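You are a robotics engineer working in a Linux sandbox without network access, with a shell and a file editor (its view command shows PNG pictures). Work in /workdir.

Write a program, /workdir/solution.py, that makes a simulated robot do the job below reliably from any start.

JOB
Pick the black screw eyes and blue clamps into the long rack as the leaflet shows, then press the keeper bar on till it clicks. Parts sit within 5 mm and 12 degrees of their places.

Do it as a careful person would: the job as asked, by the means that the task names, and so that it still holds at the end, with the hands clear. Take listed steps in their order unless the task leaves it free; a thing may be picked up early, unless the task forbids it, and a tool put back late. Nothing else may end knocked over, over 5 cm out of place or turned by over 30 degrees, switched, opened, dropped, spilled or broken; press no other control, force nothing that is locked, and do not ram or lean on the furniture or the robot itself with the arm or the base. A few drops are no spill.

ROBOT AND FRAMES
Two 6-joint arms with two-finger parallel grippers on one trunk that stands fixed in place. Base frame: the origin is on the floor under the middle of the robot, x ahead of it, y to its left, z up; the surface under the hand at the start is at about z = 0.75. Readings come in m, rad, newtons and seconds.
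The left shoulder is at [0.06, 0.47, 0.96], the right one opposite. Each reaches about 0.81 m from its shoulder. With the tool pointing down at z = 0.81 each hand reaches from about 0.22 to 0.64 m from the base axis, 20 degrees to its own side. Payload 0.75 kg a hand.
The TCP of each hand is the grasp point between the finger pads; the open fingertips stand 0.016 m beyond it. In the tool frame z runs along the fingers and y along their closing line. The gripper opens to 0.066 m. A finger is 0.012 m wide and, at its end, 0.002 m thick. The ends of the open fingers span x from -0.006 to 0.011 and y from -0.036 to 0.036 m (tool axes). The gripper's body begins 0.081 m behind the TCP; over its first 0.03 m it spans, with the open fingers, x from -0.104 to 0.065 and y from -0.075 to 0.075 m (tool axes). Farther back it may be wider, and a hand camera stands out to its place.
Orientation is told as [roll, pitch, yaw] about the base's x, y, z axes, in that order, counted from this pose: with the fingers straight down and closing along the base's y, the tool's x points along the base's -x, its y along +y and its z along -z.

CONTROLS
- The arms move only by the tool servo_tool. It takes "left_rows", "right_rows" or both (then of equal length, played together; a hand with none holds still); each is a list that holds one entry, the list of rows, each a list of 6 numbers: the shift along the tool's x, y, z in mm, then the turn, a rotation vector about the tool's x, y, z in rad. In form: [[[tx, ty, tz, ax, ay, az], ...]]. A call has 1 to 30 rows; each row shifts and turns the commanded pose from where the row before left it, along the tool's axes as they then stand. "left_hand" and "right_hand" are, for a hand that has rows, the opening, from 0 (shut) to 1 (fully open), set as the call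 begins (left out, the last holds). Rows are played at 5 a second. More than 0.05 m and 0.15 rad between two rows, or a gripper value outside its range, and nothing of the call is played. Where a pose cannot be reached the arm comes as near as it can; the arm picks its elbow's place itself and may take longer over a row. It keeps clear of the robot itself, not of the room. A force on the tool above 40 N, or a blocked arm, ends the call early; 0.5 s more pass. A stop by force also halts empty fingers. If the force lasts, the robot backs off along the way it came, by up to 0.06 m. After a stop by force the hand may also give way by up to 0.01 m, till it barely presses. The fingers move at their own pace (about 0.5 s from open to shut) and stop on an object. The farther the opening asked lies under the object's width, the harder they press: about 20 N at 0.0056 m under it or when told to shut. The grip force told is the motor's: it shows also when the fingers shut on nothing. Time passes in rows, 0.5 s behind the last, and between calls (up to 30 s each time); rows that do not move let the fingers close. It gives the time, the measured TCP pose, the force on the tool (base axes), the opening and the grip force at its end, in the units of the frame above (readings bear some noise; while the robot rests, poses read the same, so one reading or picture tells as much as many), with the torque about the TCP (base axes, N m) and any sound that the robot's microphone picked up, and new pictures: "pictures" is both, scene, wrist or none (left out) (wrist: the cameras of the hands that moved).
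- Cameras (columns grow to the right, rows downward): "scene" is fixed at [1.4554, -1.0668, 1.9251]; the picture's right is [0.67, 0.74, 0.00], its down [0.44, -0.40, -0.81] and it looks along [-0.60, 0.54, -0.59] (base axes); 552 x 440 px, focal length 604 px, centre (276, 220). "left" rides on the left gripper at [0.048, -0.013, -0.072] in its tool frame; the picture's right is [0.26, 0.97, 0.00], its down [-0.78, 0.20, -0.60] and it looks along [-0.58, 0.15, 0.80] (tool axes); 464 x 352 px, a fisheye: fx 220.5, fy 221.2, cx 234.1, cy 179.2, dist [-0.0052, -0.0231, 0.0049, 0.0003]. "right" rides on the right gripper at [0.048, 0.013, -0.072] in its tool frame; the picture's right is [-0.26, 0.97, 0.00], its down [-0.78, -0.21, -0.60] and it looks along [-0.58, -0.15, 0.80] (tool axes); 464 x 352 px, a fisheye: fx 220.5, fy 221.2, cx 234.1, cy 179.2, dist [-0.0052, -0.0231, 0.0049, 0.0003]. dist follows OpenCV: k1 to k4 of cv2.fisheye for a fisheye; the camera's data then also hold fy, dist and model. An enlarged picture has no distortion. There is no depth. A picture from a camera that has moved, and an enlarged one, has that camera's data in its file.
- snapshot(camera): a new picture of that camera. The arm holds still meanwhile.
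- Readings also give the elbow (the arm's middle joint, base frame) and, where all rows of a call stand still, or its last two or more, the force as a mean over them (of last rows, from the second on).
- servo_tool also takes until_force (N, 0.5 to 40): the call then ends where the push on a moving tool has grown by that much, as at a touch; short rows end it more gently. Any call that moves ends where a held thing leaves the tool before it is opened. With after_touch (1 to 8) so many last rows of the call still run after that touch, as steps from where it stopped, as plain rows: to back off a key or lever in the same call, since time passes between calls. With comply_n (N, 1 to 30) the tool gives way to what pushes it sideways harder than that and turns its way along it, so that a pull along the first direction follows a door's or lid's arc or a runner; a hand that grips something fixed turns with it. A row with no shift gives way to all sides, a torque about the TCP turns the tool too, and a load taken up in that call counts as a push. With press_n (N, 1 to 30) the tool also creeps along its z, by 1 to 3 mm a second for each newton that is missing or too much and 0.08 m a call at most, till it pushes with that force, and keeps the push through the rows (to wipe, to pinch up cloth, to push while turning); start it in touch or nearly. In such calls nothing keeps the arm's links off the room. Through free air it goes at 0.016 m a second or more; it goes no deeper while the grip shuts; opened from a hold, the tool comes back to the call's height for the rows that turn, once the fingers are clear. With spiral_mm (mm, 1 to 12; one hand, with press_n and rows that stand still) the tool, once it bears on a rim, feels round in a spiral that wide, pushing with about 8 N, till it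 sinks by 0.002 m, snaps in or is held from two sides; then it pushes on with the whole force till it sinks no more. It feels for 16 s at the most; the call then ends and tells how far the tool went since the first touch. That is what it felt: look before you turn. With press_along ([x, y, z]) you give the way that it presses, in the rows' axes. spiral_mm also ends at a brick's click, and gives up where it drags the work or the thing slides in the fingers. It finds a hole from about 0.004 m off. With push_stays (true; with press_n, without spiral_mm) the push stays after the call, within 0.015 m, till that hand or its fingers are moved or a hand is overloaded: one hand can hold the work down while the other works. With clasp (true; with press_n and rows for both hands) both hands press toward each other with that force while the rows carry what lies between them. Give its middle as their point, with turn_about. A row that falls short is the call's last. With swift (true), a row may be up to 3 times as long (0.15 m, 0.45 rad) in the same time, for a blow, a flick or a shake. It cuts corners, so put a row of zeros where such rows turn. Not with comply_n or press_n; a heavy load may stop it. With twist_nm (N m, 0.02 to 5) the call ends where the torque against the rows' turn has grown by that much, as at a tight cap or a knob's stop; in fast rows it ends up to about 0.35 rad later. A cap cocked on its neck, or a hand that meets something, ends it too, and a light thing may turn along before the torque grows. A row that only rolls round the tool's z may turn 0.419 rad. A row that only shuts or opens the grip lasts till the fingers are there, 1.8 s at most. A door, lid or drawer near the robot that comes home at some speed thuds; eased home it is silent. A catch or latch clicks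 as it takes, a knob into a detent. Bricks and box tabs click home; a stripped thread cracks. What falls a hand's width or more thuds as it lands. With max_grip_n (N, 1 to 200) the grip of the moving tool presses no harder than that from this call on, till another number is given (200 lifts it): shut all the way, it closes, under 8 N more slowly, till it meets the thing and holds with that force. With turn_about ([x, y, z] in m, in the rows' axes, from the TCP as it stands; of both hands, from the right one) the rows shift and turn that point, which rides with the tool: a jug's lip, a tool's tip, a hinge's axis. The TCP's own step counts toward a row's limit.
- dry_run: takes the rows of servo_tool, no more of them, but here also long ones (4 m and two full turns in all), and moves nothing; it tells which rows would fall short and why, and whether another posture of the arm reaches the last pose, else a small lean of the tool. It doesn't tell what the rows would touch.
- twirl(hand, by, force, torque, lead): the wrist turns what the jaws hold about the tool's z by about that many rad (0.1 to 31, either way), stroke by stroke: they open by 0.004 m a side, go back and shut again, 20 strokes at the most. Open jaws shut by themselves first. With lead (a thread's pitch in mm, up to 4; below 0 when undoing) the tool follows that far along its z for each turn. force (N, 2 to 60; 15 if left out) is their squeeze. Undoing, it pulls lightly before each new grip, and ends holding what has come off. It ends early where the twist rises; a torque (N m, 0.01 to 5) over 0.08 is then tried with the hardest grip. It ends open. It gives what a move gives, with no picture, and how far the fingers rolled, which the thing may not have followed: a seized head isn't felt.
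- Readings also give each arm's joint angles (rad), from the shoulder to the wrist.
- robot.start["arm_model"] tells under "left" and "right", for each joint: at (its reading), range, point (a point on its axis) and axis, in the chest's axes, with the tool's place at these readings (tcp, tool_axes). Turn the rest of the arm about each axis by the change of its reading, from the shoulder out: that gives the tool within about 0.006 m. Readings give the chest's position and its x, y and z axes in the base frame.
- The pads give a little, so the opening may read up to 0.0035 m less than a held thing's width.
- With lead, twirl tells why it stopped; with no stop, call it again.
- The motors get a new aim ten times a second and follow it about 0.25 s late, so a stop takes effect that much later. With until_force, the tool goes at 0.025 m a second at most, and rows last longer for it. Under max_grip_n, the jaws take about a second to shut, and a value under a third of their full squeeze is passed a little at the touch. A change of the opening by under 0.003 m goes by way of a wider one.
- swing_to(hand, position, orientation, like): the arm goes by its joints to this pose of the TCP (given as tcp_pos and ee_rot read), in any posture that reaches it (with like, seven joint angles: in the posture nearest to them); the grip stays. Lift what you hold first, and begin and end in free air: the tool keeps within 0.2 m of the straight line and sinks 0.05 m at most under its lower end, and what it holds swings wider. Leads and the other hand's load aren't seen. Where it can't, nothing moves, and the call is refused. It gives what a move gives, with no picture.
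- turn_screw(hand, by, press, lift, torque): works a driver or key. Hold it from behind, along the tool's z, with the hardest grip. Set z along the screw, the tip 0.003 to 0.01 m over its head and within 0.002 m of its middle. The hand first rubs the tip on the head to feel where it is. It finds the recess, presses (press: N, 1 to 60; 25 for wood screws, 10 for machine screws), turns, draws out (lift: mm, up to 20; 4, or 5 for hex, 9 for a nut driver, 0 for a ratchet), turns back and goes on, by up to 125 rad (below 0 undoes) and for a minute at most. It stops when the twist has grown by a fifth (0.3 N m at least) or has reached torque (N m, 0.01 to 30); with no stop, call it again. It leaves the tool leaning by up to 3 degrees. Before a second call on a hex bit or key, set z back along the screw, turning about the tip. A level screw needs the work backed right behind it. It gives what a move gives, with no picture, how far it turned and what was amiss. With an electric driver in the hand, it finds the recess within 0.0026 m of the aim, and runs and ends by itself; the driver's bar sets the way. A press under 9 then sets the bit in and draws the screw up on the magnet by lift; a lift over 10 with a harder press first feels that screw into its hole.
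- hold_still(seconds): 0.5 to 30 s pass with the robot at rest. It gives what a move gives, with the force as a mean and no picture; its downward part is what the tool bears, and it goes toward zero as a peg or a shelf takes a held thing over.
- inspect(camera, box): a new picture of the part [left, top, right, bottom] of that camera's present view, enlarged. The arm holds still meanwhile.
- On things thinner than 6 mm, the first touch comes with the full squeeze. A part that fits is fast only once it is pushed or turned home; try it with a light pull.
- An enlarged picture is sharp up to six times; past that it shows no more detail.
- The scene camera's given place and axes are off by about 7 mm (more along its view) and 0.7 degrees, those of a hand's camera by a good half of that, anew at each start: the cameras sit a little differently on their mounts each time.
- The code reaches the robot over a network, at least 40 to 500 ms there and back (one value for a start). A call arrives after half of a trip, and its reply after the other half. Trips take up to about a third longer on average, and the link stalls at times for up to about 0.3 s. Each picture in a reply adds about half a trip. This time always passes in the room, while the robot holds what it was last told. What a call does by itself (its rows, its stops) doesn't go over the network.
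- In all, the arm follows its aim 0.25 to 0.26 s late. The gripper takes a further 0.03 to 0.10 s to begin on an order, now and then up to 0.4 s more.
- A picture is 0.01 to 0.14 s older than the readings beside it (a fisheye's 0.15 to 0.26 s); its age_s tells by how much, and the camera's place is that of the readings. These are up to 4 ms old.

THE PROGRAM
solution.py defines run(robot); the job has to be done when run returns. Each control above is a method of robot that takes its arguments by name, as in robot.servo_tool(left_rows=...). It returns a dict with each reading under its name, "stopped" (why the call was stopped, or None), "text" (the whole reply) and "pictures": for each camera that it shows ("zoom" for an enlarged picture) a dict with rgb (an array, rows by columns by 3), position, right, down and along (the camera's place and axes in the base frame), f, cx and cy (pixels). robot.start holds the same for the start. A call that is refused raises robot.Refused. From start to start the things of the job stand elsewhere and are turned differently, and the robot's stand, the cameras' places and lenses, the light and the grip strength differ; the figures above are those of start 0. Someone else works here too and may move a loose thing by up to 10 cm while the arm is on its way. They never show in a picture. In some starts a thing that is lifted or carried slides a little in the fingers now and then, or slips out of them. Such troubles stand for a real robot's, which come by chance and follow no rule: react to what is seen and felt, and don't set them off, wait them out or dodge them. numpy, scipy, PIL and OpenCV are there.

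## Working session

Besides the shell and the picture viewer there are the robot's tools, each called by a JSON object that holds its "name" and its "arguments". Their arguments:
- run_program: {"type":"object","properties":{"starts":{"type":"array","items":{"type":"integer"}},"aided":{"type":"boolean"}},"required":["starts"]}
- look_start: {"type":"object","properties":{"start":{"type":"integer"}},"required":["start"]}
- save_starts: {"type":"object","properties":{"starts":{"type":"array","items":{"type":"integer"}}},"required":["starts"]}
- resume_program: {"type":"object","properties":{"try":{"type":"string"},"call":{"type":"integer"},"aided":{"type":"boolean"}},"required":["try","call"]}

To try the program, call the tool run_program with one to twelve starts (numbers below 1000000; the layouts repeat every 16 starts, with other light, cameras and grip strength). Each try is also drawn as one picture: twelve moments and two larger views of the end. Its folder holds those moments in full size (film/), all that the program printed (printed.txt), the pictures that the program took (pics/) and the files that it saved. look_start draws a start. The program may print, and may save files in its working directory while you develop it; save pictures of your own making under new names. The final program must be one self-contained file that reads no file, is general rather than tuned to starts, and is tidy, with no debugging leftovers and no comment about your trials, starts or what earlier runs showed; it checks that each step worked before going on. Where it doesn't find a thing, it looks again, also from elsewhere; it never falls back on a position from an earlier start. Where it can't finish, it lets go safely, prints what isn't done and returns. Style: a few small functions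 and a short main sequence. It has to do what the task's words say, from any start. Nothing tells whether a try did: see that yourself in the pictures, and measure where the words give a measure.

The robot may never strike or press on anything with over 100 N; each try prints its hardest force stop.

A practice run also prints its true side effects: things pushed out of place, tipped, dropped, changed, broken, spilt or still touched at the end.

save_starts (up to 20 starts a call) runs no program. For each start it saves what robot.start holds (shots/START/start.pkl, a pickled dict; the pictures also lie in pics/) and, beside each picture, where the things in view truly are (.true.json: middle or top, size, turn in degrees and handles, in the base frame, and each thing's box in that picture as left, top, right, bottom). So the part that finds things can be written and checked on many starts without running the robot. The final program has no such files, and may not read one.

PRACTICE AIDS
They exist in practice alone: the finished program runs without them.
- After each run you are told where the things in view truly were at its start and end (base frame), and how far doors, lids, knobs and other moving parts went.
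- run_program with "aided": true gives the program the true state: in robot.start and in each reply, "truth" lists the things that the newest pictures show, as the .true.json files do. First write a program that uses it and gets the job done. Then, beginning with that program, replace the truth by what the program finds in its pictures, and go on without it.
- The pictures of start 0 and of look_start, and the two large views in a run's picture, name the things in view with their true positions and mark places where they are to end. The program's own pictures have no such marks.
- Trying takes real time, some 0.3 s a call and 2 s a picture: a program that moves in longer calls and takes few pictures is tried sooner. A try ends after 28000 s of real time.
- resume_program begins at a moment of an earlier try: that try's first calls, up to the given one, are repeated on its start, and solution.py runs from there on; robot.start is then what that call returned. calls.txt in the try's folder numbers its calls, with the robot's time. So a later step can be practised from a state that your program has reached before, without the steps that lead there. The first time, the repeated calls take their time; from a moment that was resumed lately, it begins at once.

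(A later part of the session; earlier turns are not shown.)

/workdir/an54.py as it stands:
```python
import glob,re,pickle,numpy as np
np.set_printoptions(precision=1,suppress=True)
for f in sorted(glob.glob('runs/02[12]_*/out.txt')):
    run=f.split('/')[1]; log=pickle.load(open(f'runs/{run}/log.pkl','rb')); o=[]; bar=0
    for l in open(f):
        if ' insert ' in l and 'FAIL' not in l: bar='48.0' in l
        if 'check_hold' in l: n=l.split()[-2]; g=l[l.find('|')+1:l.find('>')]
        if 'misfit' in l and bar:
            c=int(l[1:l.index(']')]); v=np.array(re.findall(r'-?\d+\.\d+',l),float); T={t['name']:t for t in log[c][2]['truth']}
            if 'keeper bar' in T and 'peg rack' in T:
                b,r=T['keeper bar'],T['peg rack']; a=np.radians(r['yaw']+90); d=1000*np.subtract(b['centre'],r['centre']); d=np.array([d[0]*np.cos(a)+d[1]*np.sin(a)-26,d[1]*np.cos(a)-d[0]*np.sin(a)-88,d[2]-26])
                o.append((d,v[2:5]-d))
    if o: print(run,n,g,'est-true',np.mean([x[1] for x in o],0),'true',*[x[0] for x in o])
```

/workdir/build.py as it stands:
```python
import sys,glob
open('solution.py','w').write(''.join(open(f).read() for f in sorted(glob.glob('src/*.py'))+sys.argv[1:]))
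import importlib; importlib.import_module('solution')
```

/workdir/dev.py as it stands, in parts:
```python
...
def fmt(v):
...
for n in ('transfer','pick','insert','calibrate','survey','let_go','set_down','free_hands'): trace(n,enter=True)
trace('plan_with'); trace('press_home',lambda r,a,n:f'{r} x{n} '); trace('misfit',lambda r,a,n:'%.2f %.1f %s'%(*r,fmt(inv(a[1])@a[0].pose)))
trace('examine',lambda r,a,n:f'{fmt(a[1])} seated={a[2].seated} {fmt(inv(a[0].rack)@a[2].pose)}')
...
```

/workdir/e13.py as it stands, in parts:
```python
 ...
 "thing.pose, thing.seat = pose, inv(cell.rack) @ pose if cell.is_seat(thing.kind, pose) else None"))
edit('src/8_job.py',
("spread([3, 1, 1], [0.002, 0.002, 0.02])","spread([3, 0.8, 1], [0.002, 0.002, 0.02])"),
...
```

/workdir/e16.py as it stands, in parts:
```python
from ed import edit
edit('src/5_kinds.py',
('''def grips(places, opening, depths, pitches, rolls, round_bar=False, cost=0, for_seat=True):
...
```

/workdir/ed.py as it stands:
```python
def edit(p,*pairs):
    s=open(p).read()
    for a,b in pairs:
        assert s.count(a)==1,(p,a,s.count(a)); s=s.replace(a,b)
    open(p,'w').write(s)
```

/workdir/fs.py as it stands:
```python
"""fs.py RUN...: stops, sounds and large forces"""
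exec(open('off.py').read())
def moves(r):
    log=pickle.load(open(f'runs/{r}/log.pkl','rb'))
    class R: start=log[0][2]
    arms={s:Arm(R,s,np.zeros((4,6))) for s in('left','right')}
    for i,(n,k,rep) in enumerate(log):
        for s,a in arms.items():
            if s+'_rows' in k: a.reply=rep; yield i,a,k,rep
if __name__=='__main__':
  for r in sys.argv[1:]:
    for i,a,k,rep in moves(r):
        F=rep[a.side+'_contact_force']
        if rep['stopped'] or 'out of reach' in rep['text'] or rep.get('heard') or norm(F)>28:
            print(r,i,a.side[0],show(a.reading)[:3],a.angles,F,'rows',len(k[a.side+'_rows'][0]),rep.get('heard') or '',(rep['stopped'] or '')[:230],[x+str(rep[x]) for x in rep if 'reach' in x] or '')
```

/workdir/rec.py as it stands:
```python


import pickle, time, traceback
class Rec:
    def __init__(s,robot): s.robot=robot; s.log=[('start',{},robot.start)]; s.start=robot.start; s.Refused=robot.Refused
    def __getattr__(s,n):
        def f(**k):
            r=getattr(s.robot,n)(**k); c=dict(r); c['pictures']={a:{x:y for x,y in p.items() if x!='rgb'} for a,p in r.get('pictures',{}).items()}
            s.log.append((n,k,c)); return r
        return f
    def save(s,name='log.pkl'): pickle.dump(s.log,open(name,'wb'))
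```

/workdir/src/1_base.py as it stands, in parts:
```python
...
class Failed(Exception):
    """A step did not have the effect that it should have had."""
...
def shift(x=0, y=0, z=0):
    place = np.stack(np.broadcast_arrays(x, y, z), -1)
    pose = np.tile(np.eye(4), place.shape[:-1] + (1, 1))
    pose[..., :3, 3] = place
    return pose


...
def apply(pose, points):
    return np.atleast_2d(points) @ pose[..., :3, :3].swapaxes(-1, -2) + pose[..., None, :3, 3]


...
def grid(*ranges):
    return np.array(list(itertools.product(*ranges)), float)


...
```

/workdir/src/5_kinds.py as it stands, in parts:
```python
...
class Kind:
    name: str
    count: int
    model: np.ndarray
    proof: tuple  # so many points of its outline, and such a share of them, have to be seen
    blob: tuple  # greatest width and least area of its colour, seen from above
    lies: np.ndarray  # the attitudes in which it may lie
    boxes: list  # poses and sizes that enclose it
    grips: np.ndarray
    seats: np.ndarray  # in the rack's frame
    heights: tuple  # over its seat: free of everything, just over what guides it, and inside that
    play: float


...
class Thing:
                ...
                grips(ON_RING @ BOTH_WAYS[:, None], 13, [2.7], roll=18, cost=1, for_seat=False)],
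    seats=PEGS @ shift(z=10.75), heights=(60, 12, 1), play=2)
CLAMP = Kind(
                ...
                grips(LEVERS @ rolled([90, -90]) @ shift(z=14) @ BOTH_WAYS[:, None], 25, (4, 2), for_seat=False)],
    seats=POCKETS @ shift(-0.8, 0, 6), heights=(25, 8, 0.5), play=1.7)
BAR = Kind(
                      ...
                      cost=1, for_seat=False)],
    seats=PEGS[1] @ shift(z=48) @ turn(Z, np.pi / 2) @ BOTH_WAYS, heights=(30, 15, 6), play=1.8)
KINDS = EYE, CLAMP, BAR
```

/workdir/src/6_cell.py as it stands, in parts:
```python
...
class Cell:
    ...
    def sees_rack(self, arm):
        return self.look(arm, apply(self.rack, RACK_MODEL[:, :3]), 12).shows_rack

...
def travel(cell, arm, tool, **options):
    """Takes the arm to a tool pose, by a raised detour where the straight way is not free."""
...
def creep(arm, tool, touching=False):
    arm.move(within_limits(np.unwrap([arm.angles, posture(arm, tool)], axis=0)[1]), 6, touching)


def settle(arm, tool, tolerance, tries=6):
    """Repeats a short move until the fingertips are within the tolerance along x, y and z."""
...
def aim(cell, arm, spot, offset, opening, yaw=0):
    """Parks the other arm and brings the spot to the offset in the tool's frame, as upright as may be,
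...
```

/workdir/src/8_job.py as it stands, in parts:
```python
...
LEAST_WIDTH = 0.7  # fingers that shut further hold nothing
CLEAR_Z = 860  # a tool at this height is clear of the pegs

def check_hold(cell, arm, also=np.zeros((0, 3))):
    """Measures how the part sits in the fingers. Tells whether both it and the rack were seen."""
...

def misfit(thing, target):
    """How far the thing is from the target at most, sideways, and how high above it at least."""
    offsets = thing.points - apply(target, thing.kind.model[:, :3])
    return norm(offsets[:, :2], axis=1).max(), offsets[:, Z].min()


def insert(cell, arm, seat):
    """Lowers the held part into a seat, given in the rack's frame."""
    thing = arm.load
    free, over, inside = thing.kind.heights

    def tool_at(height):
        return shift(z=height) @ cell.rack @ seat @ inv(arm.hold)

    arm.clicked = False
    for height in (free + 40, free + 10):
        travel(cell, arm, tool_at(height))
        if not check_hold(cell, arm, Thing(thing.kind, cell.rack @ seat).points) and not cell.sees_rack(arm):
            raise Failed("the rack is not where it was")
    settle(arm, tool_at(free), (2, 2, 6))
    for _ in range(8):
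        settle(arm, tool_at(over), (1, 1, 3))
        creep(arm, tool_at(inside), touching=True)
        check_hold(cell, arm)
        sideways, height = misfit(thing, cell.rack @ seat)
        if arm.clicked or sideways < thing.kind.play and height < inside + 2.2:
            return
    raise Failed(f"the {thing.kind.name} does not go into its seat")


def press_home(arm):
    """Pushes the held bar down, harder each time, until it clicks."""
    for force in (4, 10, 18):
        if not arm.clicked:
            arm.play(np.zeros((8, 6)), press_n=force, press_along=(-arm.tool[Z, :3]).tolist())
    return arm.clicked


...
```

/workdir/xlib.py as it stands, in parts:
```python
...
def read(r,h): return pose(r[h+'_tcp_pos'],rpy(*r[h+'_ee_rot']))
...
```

```bash
cd /workdir && export OMP_NUM_THREADS=1 && python - <<'E'
from ed import edit
s=open('src/8_job.py').read()
a=s.index('def misfit'); b=s.index('def press_home')
s=s[:a]+'''def misfit(thing, target):
    """How far the thing is from the target: sideways at most, plus upward at least."""
    offsets = thing.points - Thing(thing.kind, target).points
    return norm(offsets[:, :2], axis=1).max() + max(offsets[:, Z].min(), 0)


def insert(cell, arm, seat):
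    """Lowers the held part into a seat, given in the rack's frame. Each miss shifts the next aim."""
    thing, allowance = arm.load, np.zeros(2)
    free, over, inside = thing.kind.heights
    site = apply(cell.rack, grid((-35, 35), seat[Y, 3] + [-15, 15], [0]))

    def tool_at(height):
        return shift(*allowance, height) @ cell.rack @ seat @ inv(arm.hold)

    arm.clicked = False
    for height in (free + 40, free + 10):
        travel(cell, arm, tool_at(height))
        if not check_hold(cell, arm, site) and not cell.sees_rack(arm):
            raise Failed("the rack is not where it was")
    for _ in range(8):
        settle(arm, tool_at(free), (2, 2, 6))
        settle(arm, tool_at(over), (1, 1, 3))
        creep(arm, tool_at(inside), touching=True)
        check_hold(cell, arm, site)
        target = shift(z=inside) @ cell.rack @ seat
        if arm.clicked or misfit(thing, target) < GREATEST_MISFIT:
            return
        allowance -= 0.3 * (thing.pose - target)[:2, 3]
    raise Failed(f"the {thing.kind.name} does not go into its seat")


'''+s[b:]
s=s.replace('CLEAR_Z = 860','GREATEST_MISFIT = 3.6  # a part this near its aim is inside its guides\nCLEAR_Z = 860')
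open('src/8_job.py','w').write(s)
edit('src/5_kinds.py',('    play: float\n',''),(', play=2)',')'),(', play=1.7)',')'),(', play=1.8)',')'))
edit('dev.py',("'%.2f %.1f %s'%(*r,fmt(inv(a[1])@a[0].pose))","'%.2f %.1f %s'%(r,0,fmt(shift(z=a[0].kind.heights[2])@inv(a[1])@a[0].pose))"))
E
(python mock.py 12 > tmp/m0 2>&1 & python mock.py 1 slip > tmp/m1 2>&1; wait); cat tmp/m0 tmp/m1; grep -h "misfit" tmp/mock12.txt
```

```text
The rack is filled and the keeper bar is on.
12 calls 366 cpu 54
Setback: the left arm was stopped: left the tool.
Setback: the right arm was stopped: left the tool.
The rack is filled and the keeper bar is on.
1 calls 449 cpu 64
[87]   misfit 0.63 0.0 <0.2 0.5 1.0|-0.0 0.0 -0.0> 
[114]   misfit 0.53 0.0 <0.2 0.5 0.9|0.0 -0.0 0.0> 
[172]   misfit 0.33 0.0 <-0.2 -0.1 0.8|0.1 0.0 -0.1> 
[199]   misfit 0.28 0.0 <-0.1 -0.2 0.5|-0.1 0.0 -0.0> 
[252]   misfit 0.09 0.0 <0.1 -0.0 0.5|-0.1 0.0 0.0> 
[305]   misfit 1.79 0.0 <0.2 0.8 1.5|-0.2 -0.1 0.2> 
[358]   misfit 0.10 0.0 <0.0 -0.0 5.9|0.1 0.0 0.0> 
```

```bash
cd /workdir && python build.py rec.py dev.py; cp -r src bak/src_023
```

```text
(no output)
```

{"name": "run_program", "arguments": {"starts": [80,81,82,84,85,86,88,89,90,91,92,93], "aided": true}}

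```text
start 80: the program ran to its end; ended at 600 s after 304 calls; force stops 0; side effects: none; picture: runs/023_start80/film.png
truly, at the start (base frame, m): peg rack middle [0.377, 0.132, 0.789], turned -91.0 degrees; black screw eye middle [0.321, 0.417, 0.764], turned 160.0 degrees; black screw eye middle [0.235, 0.326, 0.764], turned 9.0 degrees; black screw eye middle [0.292, 0.032, 0.764], turned 91.0 degrees; blue spring clamp middle [0.262, -0.141, 0.767], turned 89.0 degrees; blue spring clamp middle [0.233, 0.138, 0.767], turned 0.0 degrees; blue spring clamp middle [0.408, -0.124, 0.767], turned -45.0 degrees; keeper bar middle [0.412, 0.051, 0.775], turned -91.0 degrees; clamp lever middle [0.397, -0.135, 0.767], turned to -0.0 degrees (shut 0.0, open 27.0); clamp lever middle [0.278, -0.14, 0.767], turned to -0.0 degrees (shut 0.0, open 27.0); test pad middle [0.329, 0.133, 0.755], turned -91.0 degrees; clamp lever middle [0.234, 0.122, 0.767], turned to -0.0 degrees (shut 0.0, open 27.0); screw eye middle [0.646, -0.116, 0.793], turned -74.0 degrees; spring clamp middle [0.647, -0.009, 0.796], turned 60.0 degrees; clamp lever middle [0.662, -0.017, 0.796], turned to -0.0 degrees (shut 0.0, open 27.0); rack leaflet middle [0.323, -0.424, 0.883], turned -86.0 degrees
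truly, at the end (base frame, m): peg rack middle [0.374, 0.132, 0.789], turned -90.0 degrees; black screw eye middle [0.377, 0.266, 0.778], turned 179.0 degrees; black screw eye middle [0.375, 0.173, 0.778], turned 179.0 degrees; black screw eye middle [0.376, 0.22, 0.778], turned 179.0 degrees; blue spring clamp middle [0.356, 0.066, 0.773], turned 0.0 degrees; blue spring clamp middle [0.356, 0.119, 0.773], turned 0.0 degrees; blue spring clamp middle [0.355, 0.009, 0.773], turned 0.0 degrees; keeper bar middle [0.401, 0.22, 0.815], turned 90.0 degrees; rack leaflet middle [0.323, -0.424, 0.883], turned -86.0 degrees
truly, parts that move: clamp lever turns from 0 (shut) to 27 (open) degrees: -0 at the start, -0 to -0 on the way, -0 at the end; clamp lever turns from 0 (shut) to 27 (open) degrees: -0 at the start, -0 to -0 on the way, -0 at the end; clamp lever turns from 0 (shut) to 27 (open) degrees: -0 at the start, -0 to -0 on the way, -0 at the end; clamp lever turns from 0 (shut) to 27 (open) degrees: -0 at the start, -0 to -0 on the way, -0 at the end; clamp lever turns from 0 (shut) to 27 (open) degrees: -0 at the start, -0 to -0 on the way, -0 at the end; clamp lever turns from 0 (shut) to 27 (open) degrees: -0 at the start, -0 to -0 on the way, -0 at the end; clamp lever turns from 0 (shut) to 27 (open) degrees: -0 at the start, -0 to -0 on the way, -0 at the end; clamp lever turns from 0 (shut) to 27 (open) degrees: -0 at the start, -0 to -0 on the way, -0 at the end
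The rack is filled and the keeper bar is on.

start 81: the program ran to its end; ended at 687 s after 386 calls; force stops 0; side effects: none; picture: runs/023_start81/film.png
truly, at the start (base frame, m): peg rack middle [0.481, 0.014, 0.789], turned -91.0 degrees; black screw eye middle [0.484, 0.326, 0.759], turned -94.0 degrees; black screw eye middle [0.403, 0.321, 0.76], turned 107.0 degrees; black screw eye middle [0.398, 0.155, 0.764], turned 91.0 degrees; blue spring clamp middle [0.32, -0.165, 0.767], turned 142.0 degrees; blue spring clamp middle [0.35, 0.003, 0.767], turned 72.0 degrees; blue spring clamp middle [0.444, -0.214, 0.767], turned -67.0 degrees; keeper bar middle [0.515, -0.067, 0.775], turned -91.0 degrees; clamp lever middle [0.329, -0.152, 0.767], turned to -0.0 degrees (shut 0.0, open 27.0); clamp lever middle [0.365, -0.001, 0.767], turned to -0.0 degrees (shut 0.0, open 27.0); clamp lever middle [0.43, -0.221, 0.767], turned to -0.0 degrees (shut 0.0, open 27.0); test pad middle [0.433, 0.015, 0.755], turned -91.0 degrees; clamp tray middle [0.612, 0.26, 0.766], turned -90.0 degrees
truly, at the end (base frame, m): peg rack middle [0.48, 0.014, 0.789], turned -91.0 degrees; black screw eye middle [0.485, 0.15, 0.778], turned 178.0 degrees; black screw eye middle [0.484, 0.103, 0.778], turned 178.0 degrees; black screw eye middle [0.482, 0.056, 0.778], turned 178.0 degrees; blue spring clamp middle [0.461, -0.054, 0.773], turned 0.0 degrees; blue spring clamp middle [0.458, -0.109, 0.773], turned -1.0 degrees; blue spring clamp middle [0.463, 0.001, 0.773], turned -1.0 degrees; keeper bar middle [0.508, 0.101, 0.815], turned -91.0 degrees; rack leaflet middle [0.441, -0.535, 0.883], turned -88.0 degrees
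truly, parts that move: clamp lever turns from 0 (shut) to 27 (open) degrees: -0 at the start, -0 to -0 on the way, -0 at the end; clamp lever turns from 0 (shut) to 27 (open) degrees: -0 at the start, -0 to -0 on the way, -0 at the end; clamp lever turns from 0 (shut) to 27 (open) degrees: -0 at the start, -0 to -0 on the way, -0 at the end; clamp lever turns from 0 (shut) to 27 (open) degrees: -0 at the start, -0 to -0 on the way, -0 at the end; clamp lever turns from 0 (shut) to 27 (open) degrees: -0 at the start, -0 to -0 on the way, -0 at the end; clamp lever turns from 0 (shut) to 27 (open) degrees: -0 at the start, -0 to -0 on the way, -0 at the end; clamp lever turns from 0 (shut) to 27 (open) degrees: -0 at the start, -0 to -0 on the way, -0 at the end; clamp lever turns from 0 (shut) to 27 (open) degrees: -0 at the start, -0 to -0 on the way, -0 at the end
The rack is filled and the keeper bar is on.

start 82: the program ran to its end; ended at 739 s after 457 calls; force stops 0; side effects: none; picture: runs/023_start82/film.png
truly, at the start (base frame, m): peg rack middle [0.488, 0.03, 0.789], turned -90.0 degrees; black screw eye middle [0.496, 0.362, 0.753], turned -5.0 degrees; black screw eye middle [0.333, 0.153, 0.766], turned -24.0 degrees; black screw eye middle [0.375, -0.237, 0.764], turned 15.0 degrees; blue spring clamp middle [0.474, -0.24, 0.767], turned -102.0 degrees; blue spring clamp middle [0.32, -0.058, 0.764], turned -150.0 degrees; blue spring clamp middle [0.533, -0.224, 0.767], turned 67.0 degrees; keeper bar middle [0.524, -0.05, 0.775], turned -90.0 degrees; test pad middle [0.44, 0.03, 0.755], turned -90.0 degrees; clamp lever middle [0.312, -0.045, 0.762], turned to -0.0 degrees (shut 0.0, open 27.0); clamp lever middle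 [0.459, -0.238, 0.767], turned to -0.0 degrees (shut 0.0, open 27.0); clamp tray middle [0.612, 0.26, 0.766], turned -90.0 degrees
truly, at the end (base frame, m): peg rack middle [0.487, 0.032, 0.789], turned -90.0 degrees; black screw eye middle [0.488, 0.121, 0.778], turned 180.0 degrees; black screw eye middle [0.488, 0.073, 0.778], turned 179.0 degrees; black screw eye middle [0.488, 0.167, 0.778], turned 179.0 degrees; blue spring clamp middle [0.469, -0.037, 0.773], turned 0.0 degrees; blue spring clamp middle [0.47, 0.019, 0.773], turned 0.0 degrees; blue spring clamp middle [0.47, -0.089, 0.773], turned 0.0 degrees; keeper bar middle [0.513, 0.12, 0.815], turned -90.0 degrees; rack leaflet middle [0.45, -0.512, 0.883], turned -92.0 degrees
truly, parts that move: clamp lever turns from 0 (shut) to 27 (open) degrees: -0 at the start, -0 to -0 on the way, -0 at the end; clamp lever turns from 0 (shut) to 27 (open) degrees: -0 at the start, -0 to -0 on the way, -0 at the end; clamp lever turns from 0 (shut) to 27 (open) degrees: -0 at the start, -0 to -0 on the way, -0 at the end; clamp lever turns from 0 (shut) to 27 (open) degrees: -0 at the start, -0 to -0 on the way, -0 at the end; clamp lever turns from 0 (shut) to 27 (open) degrees: -0 at the start, -0 to -0 on the way, -0 at the end; clamp lever turns from 0 (shut) to 27 (open) degrees: -0 at the start, -0 to -0 on the way, -0 at the end; clamp lever turns from 0 (shut) to 27 (open) degrees: -0 at the start, -0 to -0 on the way, -0 at the end; clamp lever turns from 0 (shut) to 27 (open) degrees: -0 at the start, -0 to -0 on the way, -0 at the end
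The rack is filled and the keeper bar is on.

start 84: the program ran to its end; ended at 600 s after 318 calls; force stops 0; side effects: none; picture: runs/023_start84/film.png
truly, at the start (base frame, m): peg rack middle [0.438, 0.08, 0.789], turned -90.0 degrees; black screw eye middle [0.26, 0.114, 0.753], turned -86.0 degrees; black screw eye middle [0.306, 0.209, 0.764], turned 31.0 degrees; black screw eye middle [0.283, -0.1, 0.764], turned 74.0 degrees; blue spring clamp middle [0.519, -0.114, 0.756], turned -101.0 degrees; blue spring clamp middle [0.334, 0.283, 0.767], turned -162.0 degrees; blue spring clamp middle [0.295, -0.188, 0.767], turned 47.0 degrees; keeper bar middle [0.474, 0.0, 0.775], turned -90.0 degrees; clamp lever middle [0.308, -0.198, 0.767], turned to -0.0 degrees (shut 0.0, open 27.0); test pad middle [0.39, 0.08, 0.755], turned -90.0 degrees; clamp lever middle [0.505, -0.113, 0.763], turned to -0.0 degrees (shut 0.0, open 27.0); clamp lever middle [0.329, 0.298, 0.767], turned to -0.0 degrees (shut 0.0, open 27.0); clamp tray middle [0.562, 0.31, 0.766], turned -90.0 degrees; rack leaflet middle [0.372, -0.46, 0.883], turned -85.0 degrees; screw eye middle [0.696, -0.167, 0.793], turned -75.0 degrees; spring clamp middle [0.698, -0.06, 0.796], turned 60.0 degrees
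truly, at the end (base frame, m): peg rack middle [0.436, 0.08, 0.789], turned -89.0 degrees; black screw eye middle [0.437, 0.122, 0.778], turned -179.0 degrees; black screw eye middle [0.436, 0.215, 0.778], turned 180.0 degrees; black screw eye middle [0.436, 0.169, 0.778], turned -179.0 degrees; blue spring clamp middle [0.419, 0.012, 0.773], turned 0.0 degrees; blue spring clamp middle [0.421, 0.067, 0.773], turned 0.0 degrees; blue spring clamp middle [0.421, -0.042, 0.773], turned 0.0 degrees; keeper bar middle [0.461, 0.168, 0.815], turned -89.0 degrees; rack leaflet middle [0.372, -0.46, 0.883], turned -85.0 degrees
truly, parts that move: clamp lever turns from 0 (shut) to 27 (open) degrees: -0 at the start, -0 to -0 on the way, -0 at the end; clamp lever turns from 0 (shut) to 27 (open) degrees: -0 at the start, -0 to -0 on the way, -0 at the end; clamp lever turns from 0 (shut) to 27 (open) degrees: -0 at the start, -0 to -0 on the way, -0 at the end; clamp lever turns from 0 (shut) to 27 (open) degrees: -0 at the start, -0 to -0 on the way, -0 at the end; clamp lever turns from 0 (shut) to 27 (open) degrees: -0 at the start, -0 to -0 on the way, -0 at the end; clamp lever turns from 0 (shut) to 27 (open) degrees: -0 at the start, -0 to -0 on the way, -0 at the end; clamp lever turns from 0 (shut) to 27 (open) degrees: -0 at the start, -0 to -0 on the way, -0 at the end; clamp lever turns from 0 (shut) to 27 (open) degrees: -0 at the start, -0 to -0 on the way, -0 at the end
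The rack is filled and the keeper bar is on.

start 85: the program ran to its end; ended at 465 s after 306 calls; force stops 0; side effects: none; picture: runs/023_start85/film.png
truly, at the start (base frame, m): peg rack middle [0.427, 0.17, 0.789], turned -88.0 degrees; black screw eye middle [0.31, 0.431, 0.764], turned 106.0 degrees; black screw eye middle [0.301, 0.307, 0.764], turned -67.0 degrees; black screw eye middle [0.281, 0.059, 0.764], turned -47.0 degrees; blue spring clamp middle [0.412, -0.03, 0.767], turned 22.0 degrees; blue spring clamp middle [0.292, -0.043, 0.767], turned 5.0 degrees; blue spring clamp middle [0.343, -0.098, 0.767], turned 150.0 degrees; keeper bar middle [0.465, 0.091, 0.775], turned -88.0 degrees; clamp lever middle [0.35, -0.083, 0.767], turned to -0.0 degrees (shut 0.0, open 27.0); clamp lever middle [0.294, -0.059, 0.767], turned to -0.0 degrees (shut 0.0, open 27.0); clamp lever middle [0.418, -0.045, 0.767], turned to -0.0 degrees (shut 0.0, open 27.0); test pad middle [0.379, 0.169, 0.755], turned -88.0 degrees; clamp tray middle [0.562, 0.41, 0.766], turned -90.0 degrees; rack leaflet middle [0.373, -0.385, 0.883], turned -91.0 degrees; screw eye middle [0.696, -0.066, 0.793], turned -74.0 degrees; spring clamp middle [0.697, 0.041, 0.796], turned 60.0 degrees
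truly, at the end (base frame, m): peg rack middle [0.422, 0.172, 0.789], turned -88.0 degrees; black screw eye middle [0.419, 0.307, 0.778], turned -179.0 degrees; black screw eye middle [0.422, 0.26, 0.778], turned -179.0 degrees; black screw eye middle [0.421, 0.213, 0.778], turned -179.0 degrees; blue spring clamp middle [0.406, 0.158, 0.773], turned 2.0 degrees; blue spring clamp middle [0.406, 0.103, 0.773], turned 2.0 degrees; blue spring clamp middle [0.408, 0.048, 0.773], turned 2.0 degrees; keeper bar middle [0.444, 0.261, 0.815], turned -87.0 degrees; rack leaflet middle [0.373, -0.385, 0.883], turned -91.0 degrees
truly, parts that move: clamp lever turns from 0 (shut) to 27 (open) degrees: -0 at the start, -0 to -0 on the way, -0 at the end; clamp lever turns from 0 (shut) to 27 (open) degrees: -0 at the start, -0 to -0 on the way, -0 at the end; clamp lever turns from 0 (shut) to 27 (open) degrees: -0 at the start, -0 to -0 on the way, -0 at the end; clamp lever turns from 0 (shut) to 27 (open) degrees: -0 at the start, -0 to -0 on the way, -0 at the end; clamp lever turns from 0 (shut) to 27 (open) degrees: -0 at the start, -0 to -0 on the way, -0 at the end; clamp lever turns from 0 (shut) to 27 (open) degrees: -0 at the start, -0 to -0 on the way, -0 at the end; clamp lever turns from 0 (shut) to 27 (open) degrees: -0 at the start, -0 to -0 on the way, -0 at the end; clamp lever turns from 0 (shut) to 27 (open) degrees: -0 at the start, -0 to -0 on the way, -0 at the end
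The rack is filled and the keeper bar is on.

start 86: the program ran to its end; ended at 695 s after 386 calls; force stops 0; side effects: none; picture: runs/023_start86/film.png
truly, at the start (base frame, m): peg rack middle [0.488, 0.03, 0.789], turned -90.0 degrees; black screw eye middle [0.481, 0.258, 0.764], turned -15.0 degrees; black screw eye middle [0.33, 0.217, 0.764], turned 22.0 degrees; black screw eye middle [0.333, -0.092, 0.765], turned 27.0 degrees; blue spring clamp middle [0.35, 0.011, 0.767], turned 15.0 degrees; blue spring clamp middle [0.44, 0.39, 0.756], turned 41.0 degrees; blue spring clamp middle [0.513, -0.22, 0.767], turned 119.0 degrees; keeper bar middle [0.524, -0.05, 0.775], turned -90.0 degrees; clamp lever middle [0.355, -0.004, 0.767], turned to -0.0 degrees (shut 0.0, open 27.0); test pad middle [0.44, 0.03, 0.755], turned -90.0 degrees; clamp lever middle [0.451, 0.379, 0.756], turned to -0.0 degrees (shut 0.0, open 27.0)
truly, at the end (base frame, m): peg rack middle [0.485, 0.03, 0.789], turned -90.0 degrees; black screw eye middle [0.487, 0.164, 0.778], turned 179.0 degrees; black screw eye middle [0.487, 0.072, 0.778], turned -179.0 degrees; black screw eye middle [0.485, 0.119, 0.778], turned 180.0 degrees; blue spring clamp middle [0.468, -0.038, 0.773], turned 1.0 degrees; blue spring clamp middle [0.467, 0.016, 0.773], turned 0.0 degrees; blue spring clamp middle [0.469, -0.093, 0.773], turned 1.0 degrees; keeper bar middle [0.511, 0.118, 0.815], turned -90.0 degrees; rack leaflet middle [0.446, -0.495, 0.883], turned -92.0 degrees
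truly, parts that move: clamp lever turns from 0 (shut) to 27 (open) degrees: -0 at the start, -0 to -0 on the way, -0 at the end; clamp lever turns from 0 (shut) to 27 (open) degrees: -0 at the start, -0 to -0 on the way, -0 at the end; clamp lever turns from 0 (shut) to 27 (open) degrees: -0 at the start, -0 to -0 on the way, -0 at the end; clamp lever turns from 0 (shut) to 27 (open) degrees: -0 at the start, -0 to -0 on the way, -0 at the end; clamp lever turns from 0 (shut) to 27 (open) degrees: -0 at the start, -0 to -0 on the way, -0 at the end; clamp lever turns from 0 (shut) to 27 (open) degrees: -0 at the start, -0 to -0 on the way, -0 at the end; clamp lever turns from 0 (shut) to 27 (open) degrees: -0 at the start, -0 to -0 on the way, -0 at the end; clamp lever turns from 0 (shut) to 27 (open) degrees: -0 at the start, -0 to -0 on the way, -0 at the end
The rack is filled and the keeper bar is on.

start 88: the program ran to its end; ended at 594 s after 353 calls; force stops 0; side effects: none; picture: runs/023_start88/film.png
truly, at the start (base frame, m): peg rack middle [0.438, 0.18, 0.789], turned -90.0 degrees; black screw eye middle [0.441, 0.449, 0.764], turned 52.0 degrees; black screw eye middle [0.309, 0.409, 0.764], turned -98.0 degrees; black screw eye middle [0.464, -0.095, 0.764], turned 170.0 degrees; blue spring clamp middle [0.31, 0.039, 0.767], turned -176.0 degrees; blue spring clamp middle [0.307, 0.193, 0.767], turned 34.0 degrees; blue spring clamp middle [0.358, -0.077, 0.767], turned -1.0 degrees; keeper bar middle [0.475, 0.1, 0.775], turned -90.0 degrees; clamp lever middle [0.358, -0.093, 0.767], turned to -0.0 degrees (shut 0.0, open 27.0); clamp lever middle [0.308, 0.054, 0.767], turned to -0.0 degrees (shut 0.0,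 open 27.0); clamp lever middle [0.316, 0.18, 0.767], turned to -0.0 degrees (shut 0.0, open 27.0); test pad middle [0.39, 0.18, 0.755], turned -90.0 degrees; screw eye middle [0.696, -0.067, 0.793], turned -75.0 degrees; clamp tray middle [0.562, 0.41, 0.766], turned -90.0 degrees; spring clamp middle [0.697, 0.04, 0.796], turned 60.0 degrees; rack leaflet middle [0.381, -0.387, 0.883], turned -92.0 degrees
truly, at the end (base frame, m): peg rack middle [0.434, 0.181, 0.789], turned -90.0 degrees; black screw eye middle [0.437, 0.269, 0.778], turned 179.0 degrees; black screw eye middle [0.437, 0.222, 0.778], turned 179.0 degrees; black screw eye middle [0.436, 0.317, 0.778], turned 180.0 degrees; blue spring clamp middle [0.416, 0.113, 0.773], turned -1.0 degrees; blue spring clamp middle [0.418, 0.168, 0.773], turned -1.0 degrees; blue spring clamp middle [0.417, 0.058, 0.773], turned 0.0 degrees; keeper bar middle [0.46, 0.269, 0.815], turned -90.0 degrees; rack leaflet middle [0.381, -0.387, 0.883], turned -92.0 degrees
truly, parts that move: clamp lever turns from 0 (shut) to 27 (open) degrees: -0 at the start, -0 to -0 on the way, -0 at the end; clamp lever turns from 0 (shut) to 27 (open) degrees: -0 at the start, -0 to -0 on the way, -0 at the end; clamp lever turns from 0 (shut) to 27 (open) degrees: -0 at the start, -0 to -0 on the way, -0 at the end; clamp lever turns from 0 (shut) to 27 (open) degrees: -0 at the start, -0 to -0 on the way, -0 at the end; clamp lever turns from 0 (shut) to 27 (open) degrees: -0 at the start, -0 to -0 on the way, -0 at the end; clamp lever turns from 0 (shut) to 27 (open) degrees: -0 at the start, -0 to -0 on the way, -0 at the end; clamp lever turns from 0 (shut) to 27 (open) degrees: -0 at the start, -0 to -0 on the way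, -0 at the end; clamp lever turns from 0 (shut) to 27 (open) degrees: -0 at the start, -0 to -0 on the way, -0 at the end
The rack is filled and the keeper bar is on.

start 89: the program ran to its end; ended at 551 s after 333 calls; force stops 0; side effects: none; picture: runs/023_start89/film.png
truly, at the start (base frame, m): peg rack middle [0.438, 0.13, 0.789], turned -90.0 degrees; black screw eye middle [0.332, 0.256, 0.764], turned 141.0 degrees; black screw eye middle [0.377, 0.474, 0.753], turned 6.0 degrees; black screw eye middle [0.307, 0.086, 0.764], turned -47.0 degrees; blue spring clamp middle [0.417, -0.12, 0.767], turned -171.0 degrees; blue spring clamp middle [0.329, -0.092, 0.767], turned -90.0 degrees; blue spring clamp middle [0.487, -0.086, 0.767], turned -28.0 degrees; keeper bar middle [0.475, 0.05, 0.775], turned -90.0 degrees; clamp lever middle [0.313, -0.093, 0.767], turned to -0.0 degrees (shut 0.0, open 27.0); clamp lever middle [0.414, -0.105, 0.767], turned to -0.0 degrees (shut 0.0, open 27.0); clamp lever middle [0.481, -0.101, 0.767], turned to -0.0 degrees (shut 0.0, open 27.0); test pad middle [0.39, 0.13, 0.755], turned -90.0 degrees; clamp tray middle [0.562, 0.36, 0.766], turned -90.0 degrees; rack leaflet middle [0.4, -0.419, 0.883], turned -94.0 degrees; screw eye middle [0.696, -0.116, 0.793], turned -74.0 degrees; spring clamp middle [0.697, -0.009, 0.796], turned 60.0 degrees
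truly, at the end (base frame, m): peg rack middle [0.436, 0.131, 0.789], turned -89.0 degrees; black screw eye middle [0.437, 0.219, 0.778], turned -180.0 degrees; black screw eye middle [0.436, 0.266, 0.778], turned 180.0 degrees; black screw eye middle [0.438, 0.171, 0.778], turned 179.0 degrees; blue spring clamp middle [0.418, 0.062, 0.773], turned 1.0 degrees; blue spring clamp middle [0.42, 0.008, 0.773], turned 2.0 degrees; blue spring clamp middle [0.419, 0.118, 0.773], turned 1.0 degrees; keeper bar middle [0.461, 0.219, 0.815], turned 91.0 degrees; rack leaflet middle [0.4, -0.419, 0.883], turned -94.0 degrees
truly, parts that move: clamp lever turns from 0 (shut) to 27 (open) degrees: -0 at the start, -0 to -0 on the way, -0 at the end; clamp lever turns from 0 (shut) to 27 (open) degrees: -0 at the start, -0 to -0 on the way, -0 at the end; clamp lever turns from 0 (shut) to 27 (open) degrees: -0 at the start, -0 to -0 on the way, -0 at the end; clamp lever turns from 0 (shut) to 27 (open) degrees: -0 at the start, -0 to -0 on the way, -0 at the end; clamp lever turns from 0 (shut) to 27 (open) degrees: -0 at the start, -0 to -0 on the way, -0 at the end; clamp lever turns from 0 (shut) to 27 (open) degrees: -0 at the start, -0 to -0 on the way, -0 at the end; clamp lever turns from 0 (shut) to 27 (open) degrees: -0 at the start, -0 to -0 on the way, -0 at the end; clamp lever turns from 0 (shut) to 27 (open) degrees: -0 at the start, -0 to -0 on the way, -0 at the end
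The rack is filled and the keeper bar is on.

start 90: the program ran to its end; ended at 549 s after 325 calls; force stops 0; side effects: none; picture: runs/023_start90/film.png
truly, at the start (base frame, m): peg rack middle [0.388, 0.08, 0.789], turned -90.0 degrees; black screw eye middle [0.381, 0.308, 0.764], turned -15.0 degrees; black screw eye middle [0.297, 0.29, 0.764], turned 99.0 degrees; black screw eye middle [0.21, -0.09, 0.753], turned 81.0 degrees; blue spring clamp middle [0.225, 0.036, 0.756], turned -82.0 degrees; blue spring clamp middle [0.264, 0.146, 0.767], turned -89.0 degrees; blue spring clamp middle [0.296, 0.06, 0.767], turned -105.0 degrees; keeper bar middle [0.425, 0.0, 0.775], turned -90.0 degrees; clamp lever middle [0.281, 0.064, 0.767], turned to -0.0 degrees (shut 0.0, open 27.0); clamp lever middle [0.209, 0.033, 0.756], turned to -0.0 degrees (shut 0.0, open 27.0); test pad middle [0.34, 0.08, 0.755], turned -90.0 degrees; clamp lever middle [0.249, 0.145, 0.767], turned to -0.0 degrees (shut 0.0, open 27.0); clamp tray middle [0.512, 0.31, 0.766], turned -90.0 degrees; eye tray middle [0.512, 0.465, 0.766], turned -90.0 degrees; spring clamp middle [0.647, -0.06, 0.796], turned 60.0 degrees
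truly, at the end (base frame, m): peg rack middle [0.387, 0.08, 0.789], turned -90.0 degrees; black screw eye middle [0.388, 0.216, 0.778], turned 180.0 degrees; black screw eye middle [0.388, 0.168, 0.778], turned 179.0 degrees; black screw eye middle [0.389, 0.122, 0.778], turned -180.0 degrees; blue spring clamp middle [0.37, 0.013, 0.773], turned 0.0 degrees; blue spring clamp middle [0.37, 0.067, 0.773], turned 0.0 degrees; blue spring clamp middle [0.371, -0.042, 0.773], turned 0.0 degrees; keeper bar middle [0.413, 0.168, 0.815], turned -90.0 degrees; rack leaflet middle [0.328, -0.478, 0.883], turned -90.0 degrees
truly, parts that move: clamp lever turns from 0 (shut) to 27 (open) degrees: -0 at the start, -0 to -0 on the way, -0 at the end; clamp lever turns from 0 (shut) to 27 (open) degrees: -0 at the start, -0 to -0 on the way, -0 at the end; clamp lever turns from 0 (shut) to 27 (open) degrees: -0 at the start, -0 to -0 on the way, -0 at the end; clamp lever turns from 0 (shut) to 27 (open) degrees: -0 at the start, -0 to -0 on the way, -0 at the end; clamp lever turns from 0 (shut) to 27 (open) degrees: -0 at the start, -0 to -0 on the way, -0 at the end; clamp lever turns from 0 (shut) to 27 (open) degrees: -0 at the start, -0 to -0 on the way, -0 at the end; clamp lever turns from 0 (shut) to 27 (open) degrees: -0 at the start, -0 to -0 on the way, -0 at the end; clamp lever turns from 0 (shut) to 27 (open) degrees: -0 at the start, -0 to -0 on the way, -0 at the end
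The rack is filled and the keeper bar is on.

start 91: the program ran to its end; ended at 497 s after 319 calls; force stops 0; side effects: none; picture: runs/023_start91/film.png
truly, at the start (base frame, m): peg rack middle [0.438, 0.08, 0.789], turned -90.0 degrees; black screw eye middle [0.431, 0.425, 0.753], turned -37.0 degrees; black screw eye middle [0.327, 0.223, 0.764], turned 41.0 degrees; black screw eye middle [0.268, -0.015, 0.758], turned 106.0 degrees; blue spring clamp middle [0.381, -0.167, 0.767], turned -69.0 degrees; blue spring clamp middle [0.254, 0.355, 0.756], turned 116.0 degrees; blue spring clamp middle [0.276, 0.115, 0.766], turned -153.0 degrees; keeper bar middle [0.475, 0.0, 0.775], turned -90.0 degrees; clamp lever middle [0.366, -0.174, 0.767], turned to -0.0 degrees (shut 0.0, open 27.0); test pad middle [0.39, 0.08, 0.755], turned -90.0 degrees; clamp lever middle [0.269, 0.129, 0.763], turned to -0.0 degrees (shut 0.0, open 27.0); clamp lever middle [0.267, 0.363, 0.763], turned to -0.0 degrees (shut 0.0, open 27.0); rack leaflet middle [0.389, -0.457, 0.883], turned -88.0 degrees; spring clamp middle [0.697, -0.06, 0.796], turned 60.0 degrees; screw eye middle [0.696, -0.167, 0.793], turned -75.0 degrees; clamp lever middle [0.712, -0.067, 0.796], turned to -0.0 degrees (shut 0.0, open 27.0)
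truly, at the end (base frame, m): peg rack middle [0.437, 0.08, 0.789], turned -89.0 degrees; black screw eye middle [0.439, 0.214, 0.778], turned -179.0 degrees; black screw eye middle [0.436, 0.169, 0.778], turned -180.0 degrees; black screw eye middle [0.439, 0.121, 0.778], turned 180.0 degrees; blue spring clamp middle [0.421, -0.042, 0.773], turned 1.0 degrees; blue spring clamp middle [0.421, 0.012, 0.773], turned 0.0 degrees; blue spring clamp middle [0.419, 0.068, 0.773], turned 1.0 degrees; keeper bar middle [0.462, 0.169, 0.815], turned -89.0 degrees; rack leaflet middle [0.389, -0.457, 0.883], turned -88.0 degrees
truly, parts that move: clamp lever turns from 0 (shut) to 27 (open) degrees: -0 at the start, -0 to -0 on the way, -0 at the end; clamp lever turns from 0 (shut) to 27 (open) degrees: -0 at the start, -0 to -0 on the way, -0 at the end; clamp lever turns from 0 (shut) to 27 (open) degrees: -0 at the start, -0 to -0 on the way, -0 at the end; clamp lever turns from 0 (shut) to 27 (open) degrees: -0 at the start, -0 to -0 on the way, -0 at the end; clamp lever turns from 0 (shut) to 27 (open) degrees: -0 at the start, -0 to -0 on the way, -0 at the end; clamp lever turns from 0 (shut) to 27 (open) degrees: -0 at the start, -0 to -0 on the way, -0 at the end; clamp lever turns from 0 (shut) to 27 (open) degrees: -0 at the start, -0 to -0 on the way, -0 at the end; clamp lever turns from 0 (shut) to 27 (open) degrees: -0 at the start, -0 to -0 on the way, -0 at the end
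The rack is filled and the keeper bar is on.

start 92: the program ran to its end; ended at 662 s after 391 calls; force stops 0; side effects: none; picture: runs/023_start92/film.png
truly, at the start (base frame, m): peg rack middle [0.538, 0.13, 0.789], turned -90.0 degrees; black screw eye middle [0.414, 0.116, 0.764], turned -21.0 degrees; black screw eye middle [0.391, 0.301, 0.764], turned -98.0 degrees; black screw eye middle [0.488, -0.146, 0.764], turned -176.0 degrees; blue spring clamp middle [0.366, -0.098, 0.752], turned 103.0 degrees; blue spring clamp middle [0.395, 0.394, 0.767], turned 7.0 degrees; blue spring clamp middle [0.513, -0.085, 0.767], turned -101.0 degrees; keeper bar middle [0.575, 0.05, 0.775], turned -90.0 degrees; clamp lever middle [0.365, -0.093, 0.767], turned to -0.0 degrees (shut 0.0, open 27.0); clamp lever middle [0.498, -0.083, 0.767], turned to -0.0 degrees (shut 0.0, open 27.0); test pad middle [0.49, 0.13, 0.755], turned -90.0 degrees; clamp lever middle [0.398, 0.378, 0.767], turned to -0.0 degrees (shut 0.0, open 27.0); rack leaflet middle [0.497, -0.423, 0.883], turned -99.0 degrees
truly, at the end (base frame, m): peg rack middle [0.535, 0.131, 0.789], turned -88.0 degrees; black screw eye middle [0.538, 0.171, 0.778], turned -179.0 degrees; black screw eye middle [0.533, 0.218, 0.778], turned -180.0 degrees; black screw eye middle [0.532, 0.266, 0.778], turned -179.0 degrees; blue spring clamp middle [0.521, 0.01, 0.773], turned 2.0 degrees; blue spring clamp middle [0.518, 0.117, 0.773], turned 2.0 degrees; blue spring clamp middle [0.518, 0.063, 0.773], turned 2.0 degrees; keeper bar middle [0.558, 0.219, 0.815], turned -88.0 degrees; rack leaflet middle [0.497, -0.423, 0.883], turned -99.0 degrees
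truly, parts that move: clamp lever turns from 0 (shut) to 27 (open) degrees: -0 at the start, -0 to -0 on the way, -0 at the end; clamp lever turns from 0 (shut) to 27 (open) degrees: -0 at the start, -0 to -0 on the way, -0 at the end; clamp lever turns from 0 (shut) to 27 (open) degrees: -0 at the start, -0 to -0 on the way, -0 at the end; clamp lever turns from 0 (shut) to 27 (open) degrees: -0 at the start, -0 to -0 on the way, -0 at the end; clamp lever turns from 0 (shut) to 27 (open) degrees: -0 at the start, -0 to -0 on the way, -0 at the end; clamp lever turns from 0 (shut) to 27 (open) degrees: -0 at the start, -0 to -0 on the way, -0 at the end; clamp lever turns from 0 (shut) to 27 (open) degrees: -0 at the start, -0 to -0 on the way, -0 at the end; clamp lever turns from 0 (shut) to 27 (open) degrees: -0 at the start, -0 to -0 on the way, -0 at the end
The rack is filled and the keeper bar is on.

start 93: the program ran to its end; ended at 526 s after 314 calls; force stops 0; side effects: none; picture: runs/023_start93/film.png
truly, at the start (base frame, m): peg rack middle [0.382, 0.028, 0.789], turned -89.0 degrees; black screw eye middle [0.295, 0.326, 0.76], turned 56.0 degrees; black screw eye middle [0.272, 0.227, 0.764], turned -10.0 degrees; black screw eye middle [0.275, -0.019, 0.764], turned 123.0 degrees; blue spring clamp middle [0.415, -0.194, 0.767], turned 100.0 degrees; blue spring clamp middle [0.377, 0.234, 0.767], turned 96.0 degrees; blue spring clamp middle [0.25, -0.137, 0.767], turned 113.0 degrees; keeper bar middle [0.419, -0.052, 0.775], turned -89.0 degrees; clamp lever middle [0.43, -0.19, 0.767], turned to -0.0 degrees (shut 0.0, open 27.0); test pad middle [0.334, 0.027, 0.755], turned -89.0 degrees; clamp lever middle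 [0.393, 0.236, 0.767], turned to -0.0 degrees (shut 0.0, open 27.0); clamp lever middle [0.264, -0.13, 0.767], turned to -0.0 degrees (shut 0.0, open 27.0); clamp tray middle [0.512, 0.26, 0.766], turned -90.0 degrees; screw eye middle [0.646, -0.217, 0.793], turned -75.0 degrees; spring clamp middle [0.647, -0.11, 0.796], turned 60.0 degrees; clamp lever middle [0.662, -0.117, 0.796], turned to -0.0 degrees (shut 0.0, open 27.0)
truly, at the end (base frame, m): peg rack middle [0.382, 0.024, 0.789], turned -89.0 degrees; black screw eye middle [0.383, 0.159, 0.778], turned -179.0 degrees; black screw eye middle [0.385, 0.065, 0.778], turned 180.0 degrees; black screw eye middle [0.383, 0.113, 0.778], turned -178.0 degrees; blue spring clamp middle [0.367, -0.098, 0.773], turned 2.0 degrees; blue spring clamp middle [0.366, -0.042, 0.773], turned 1.0 degrees; blue spring clamp middle [0.364, 0.012, 0.773], turned 1.0 degrees; keeper bar middle [0.406, 0.113, 0.815], turned 91.0 degrees; rack leaflet middle [0.348, -0.527, 0.883], turned -96.0 degrees
truly, parts that move: clamp lever turns from 0 (shut) to 27 (open) degrees: -0 at the start, -0 to -0 on the way, -0 at the end; clamp lever turns from 0 (shut) to 27 (open) degrees: -0 at the start, -0 to -0 on the way, -0 at the end; clamp lever turns from 0 (shut) to 27 (open) degrees: -0 at the start, -0 to -0 on the way, -0 at the end; clamp lever turns from 0 (shut) to 27 (open) degrees: -0 at the start, -0 to -0 on the way, -0 at the end; clamp lever turns from 0 (shut) to 27 (open) degrees: -0 at the start, -0 to -0 on the way, -0 at the end; clamp lever turns from 0 (shut) to 27 (open) degrees: -0 at the start, -0 to -0 on the way, -0 at the end; clamp lever turns from 0 (shut) to 27 (open) degrees: -0 at the start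, -0 to -0 on the way, -0 at the end; clamp lever turns from 0 (shut) to 27 (open) degrees: -0 at the start, -0 to -0 on the way, -0 at the end
The rack is filled and the keeper bar is on.
```

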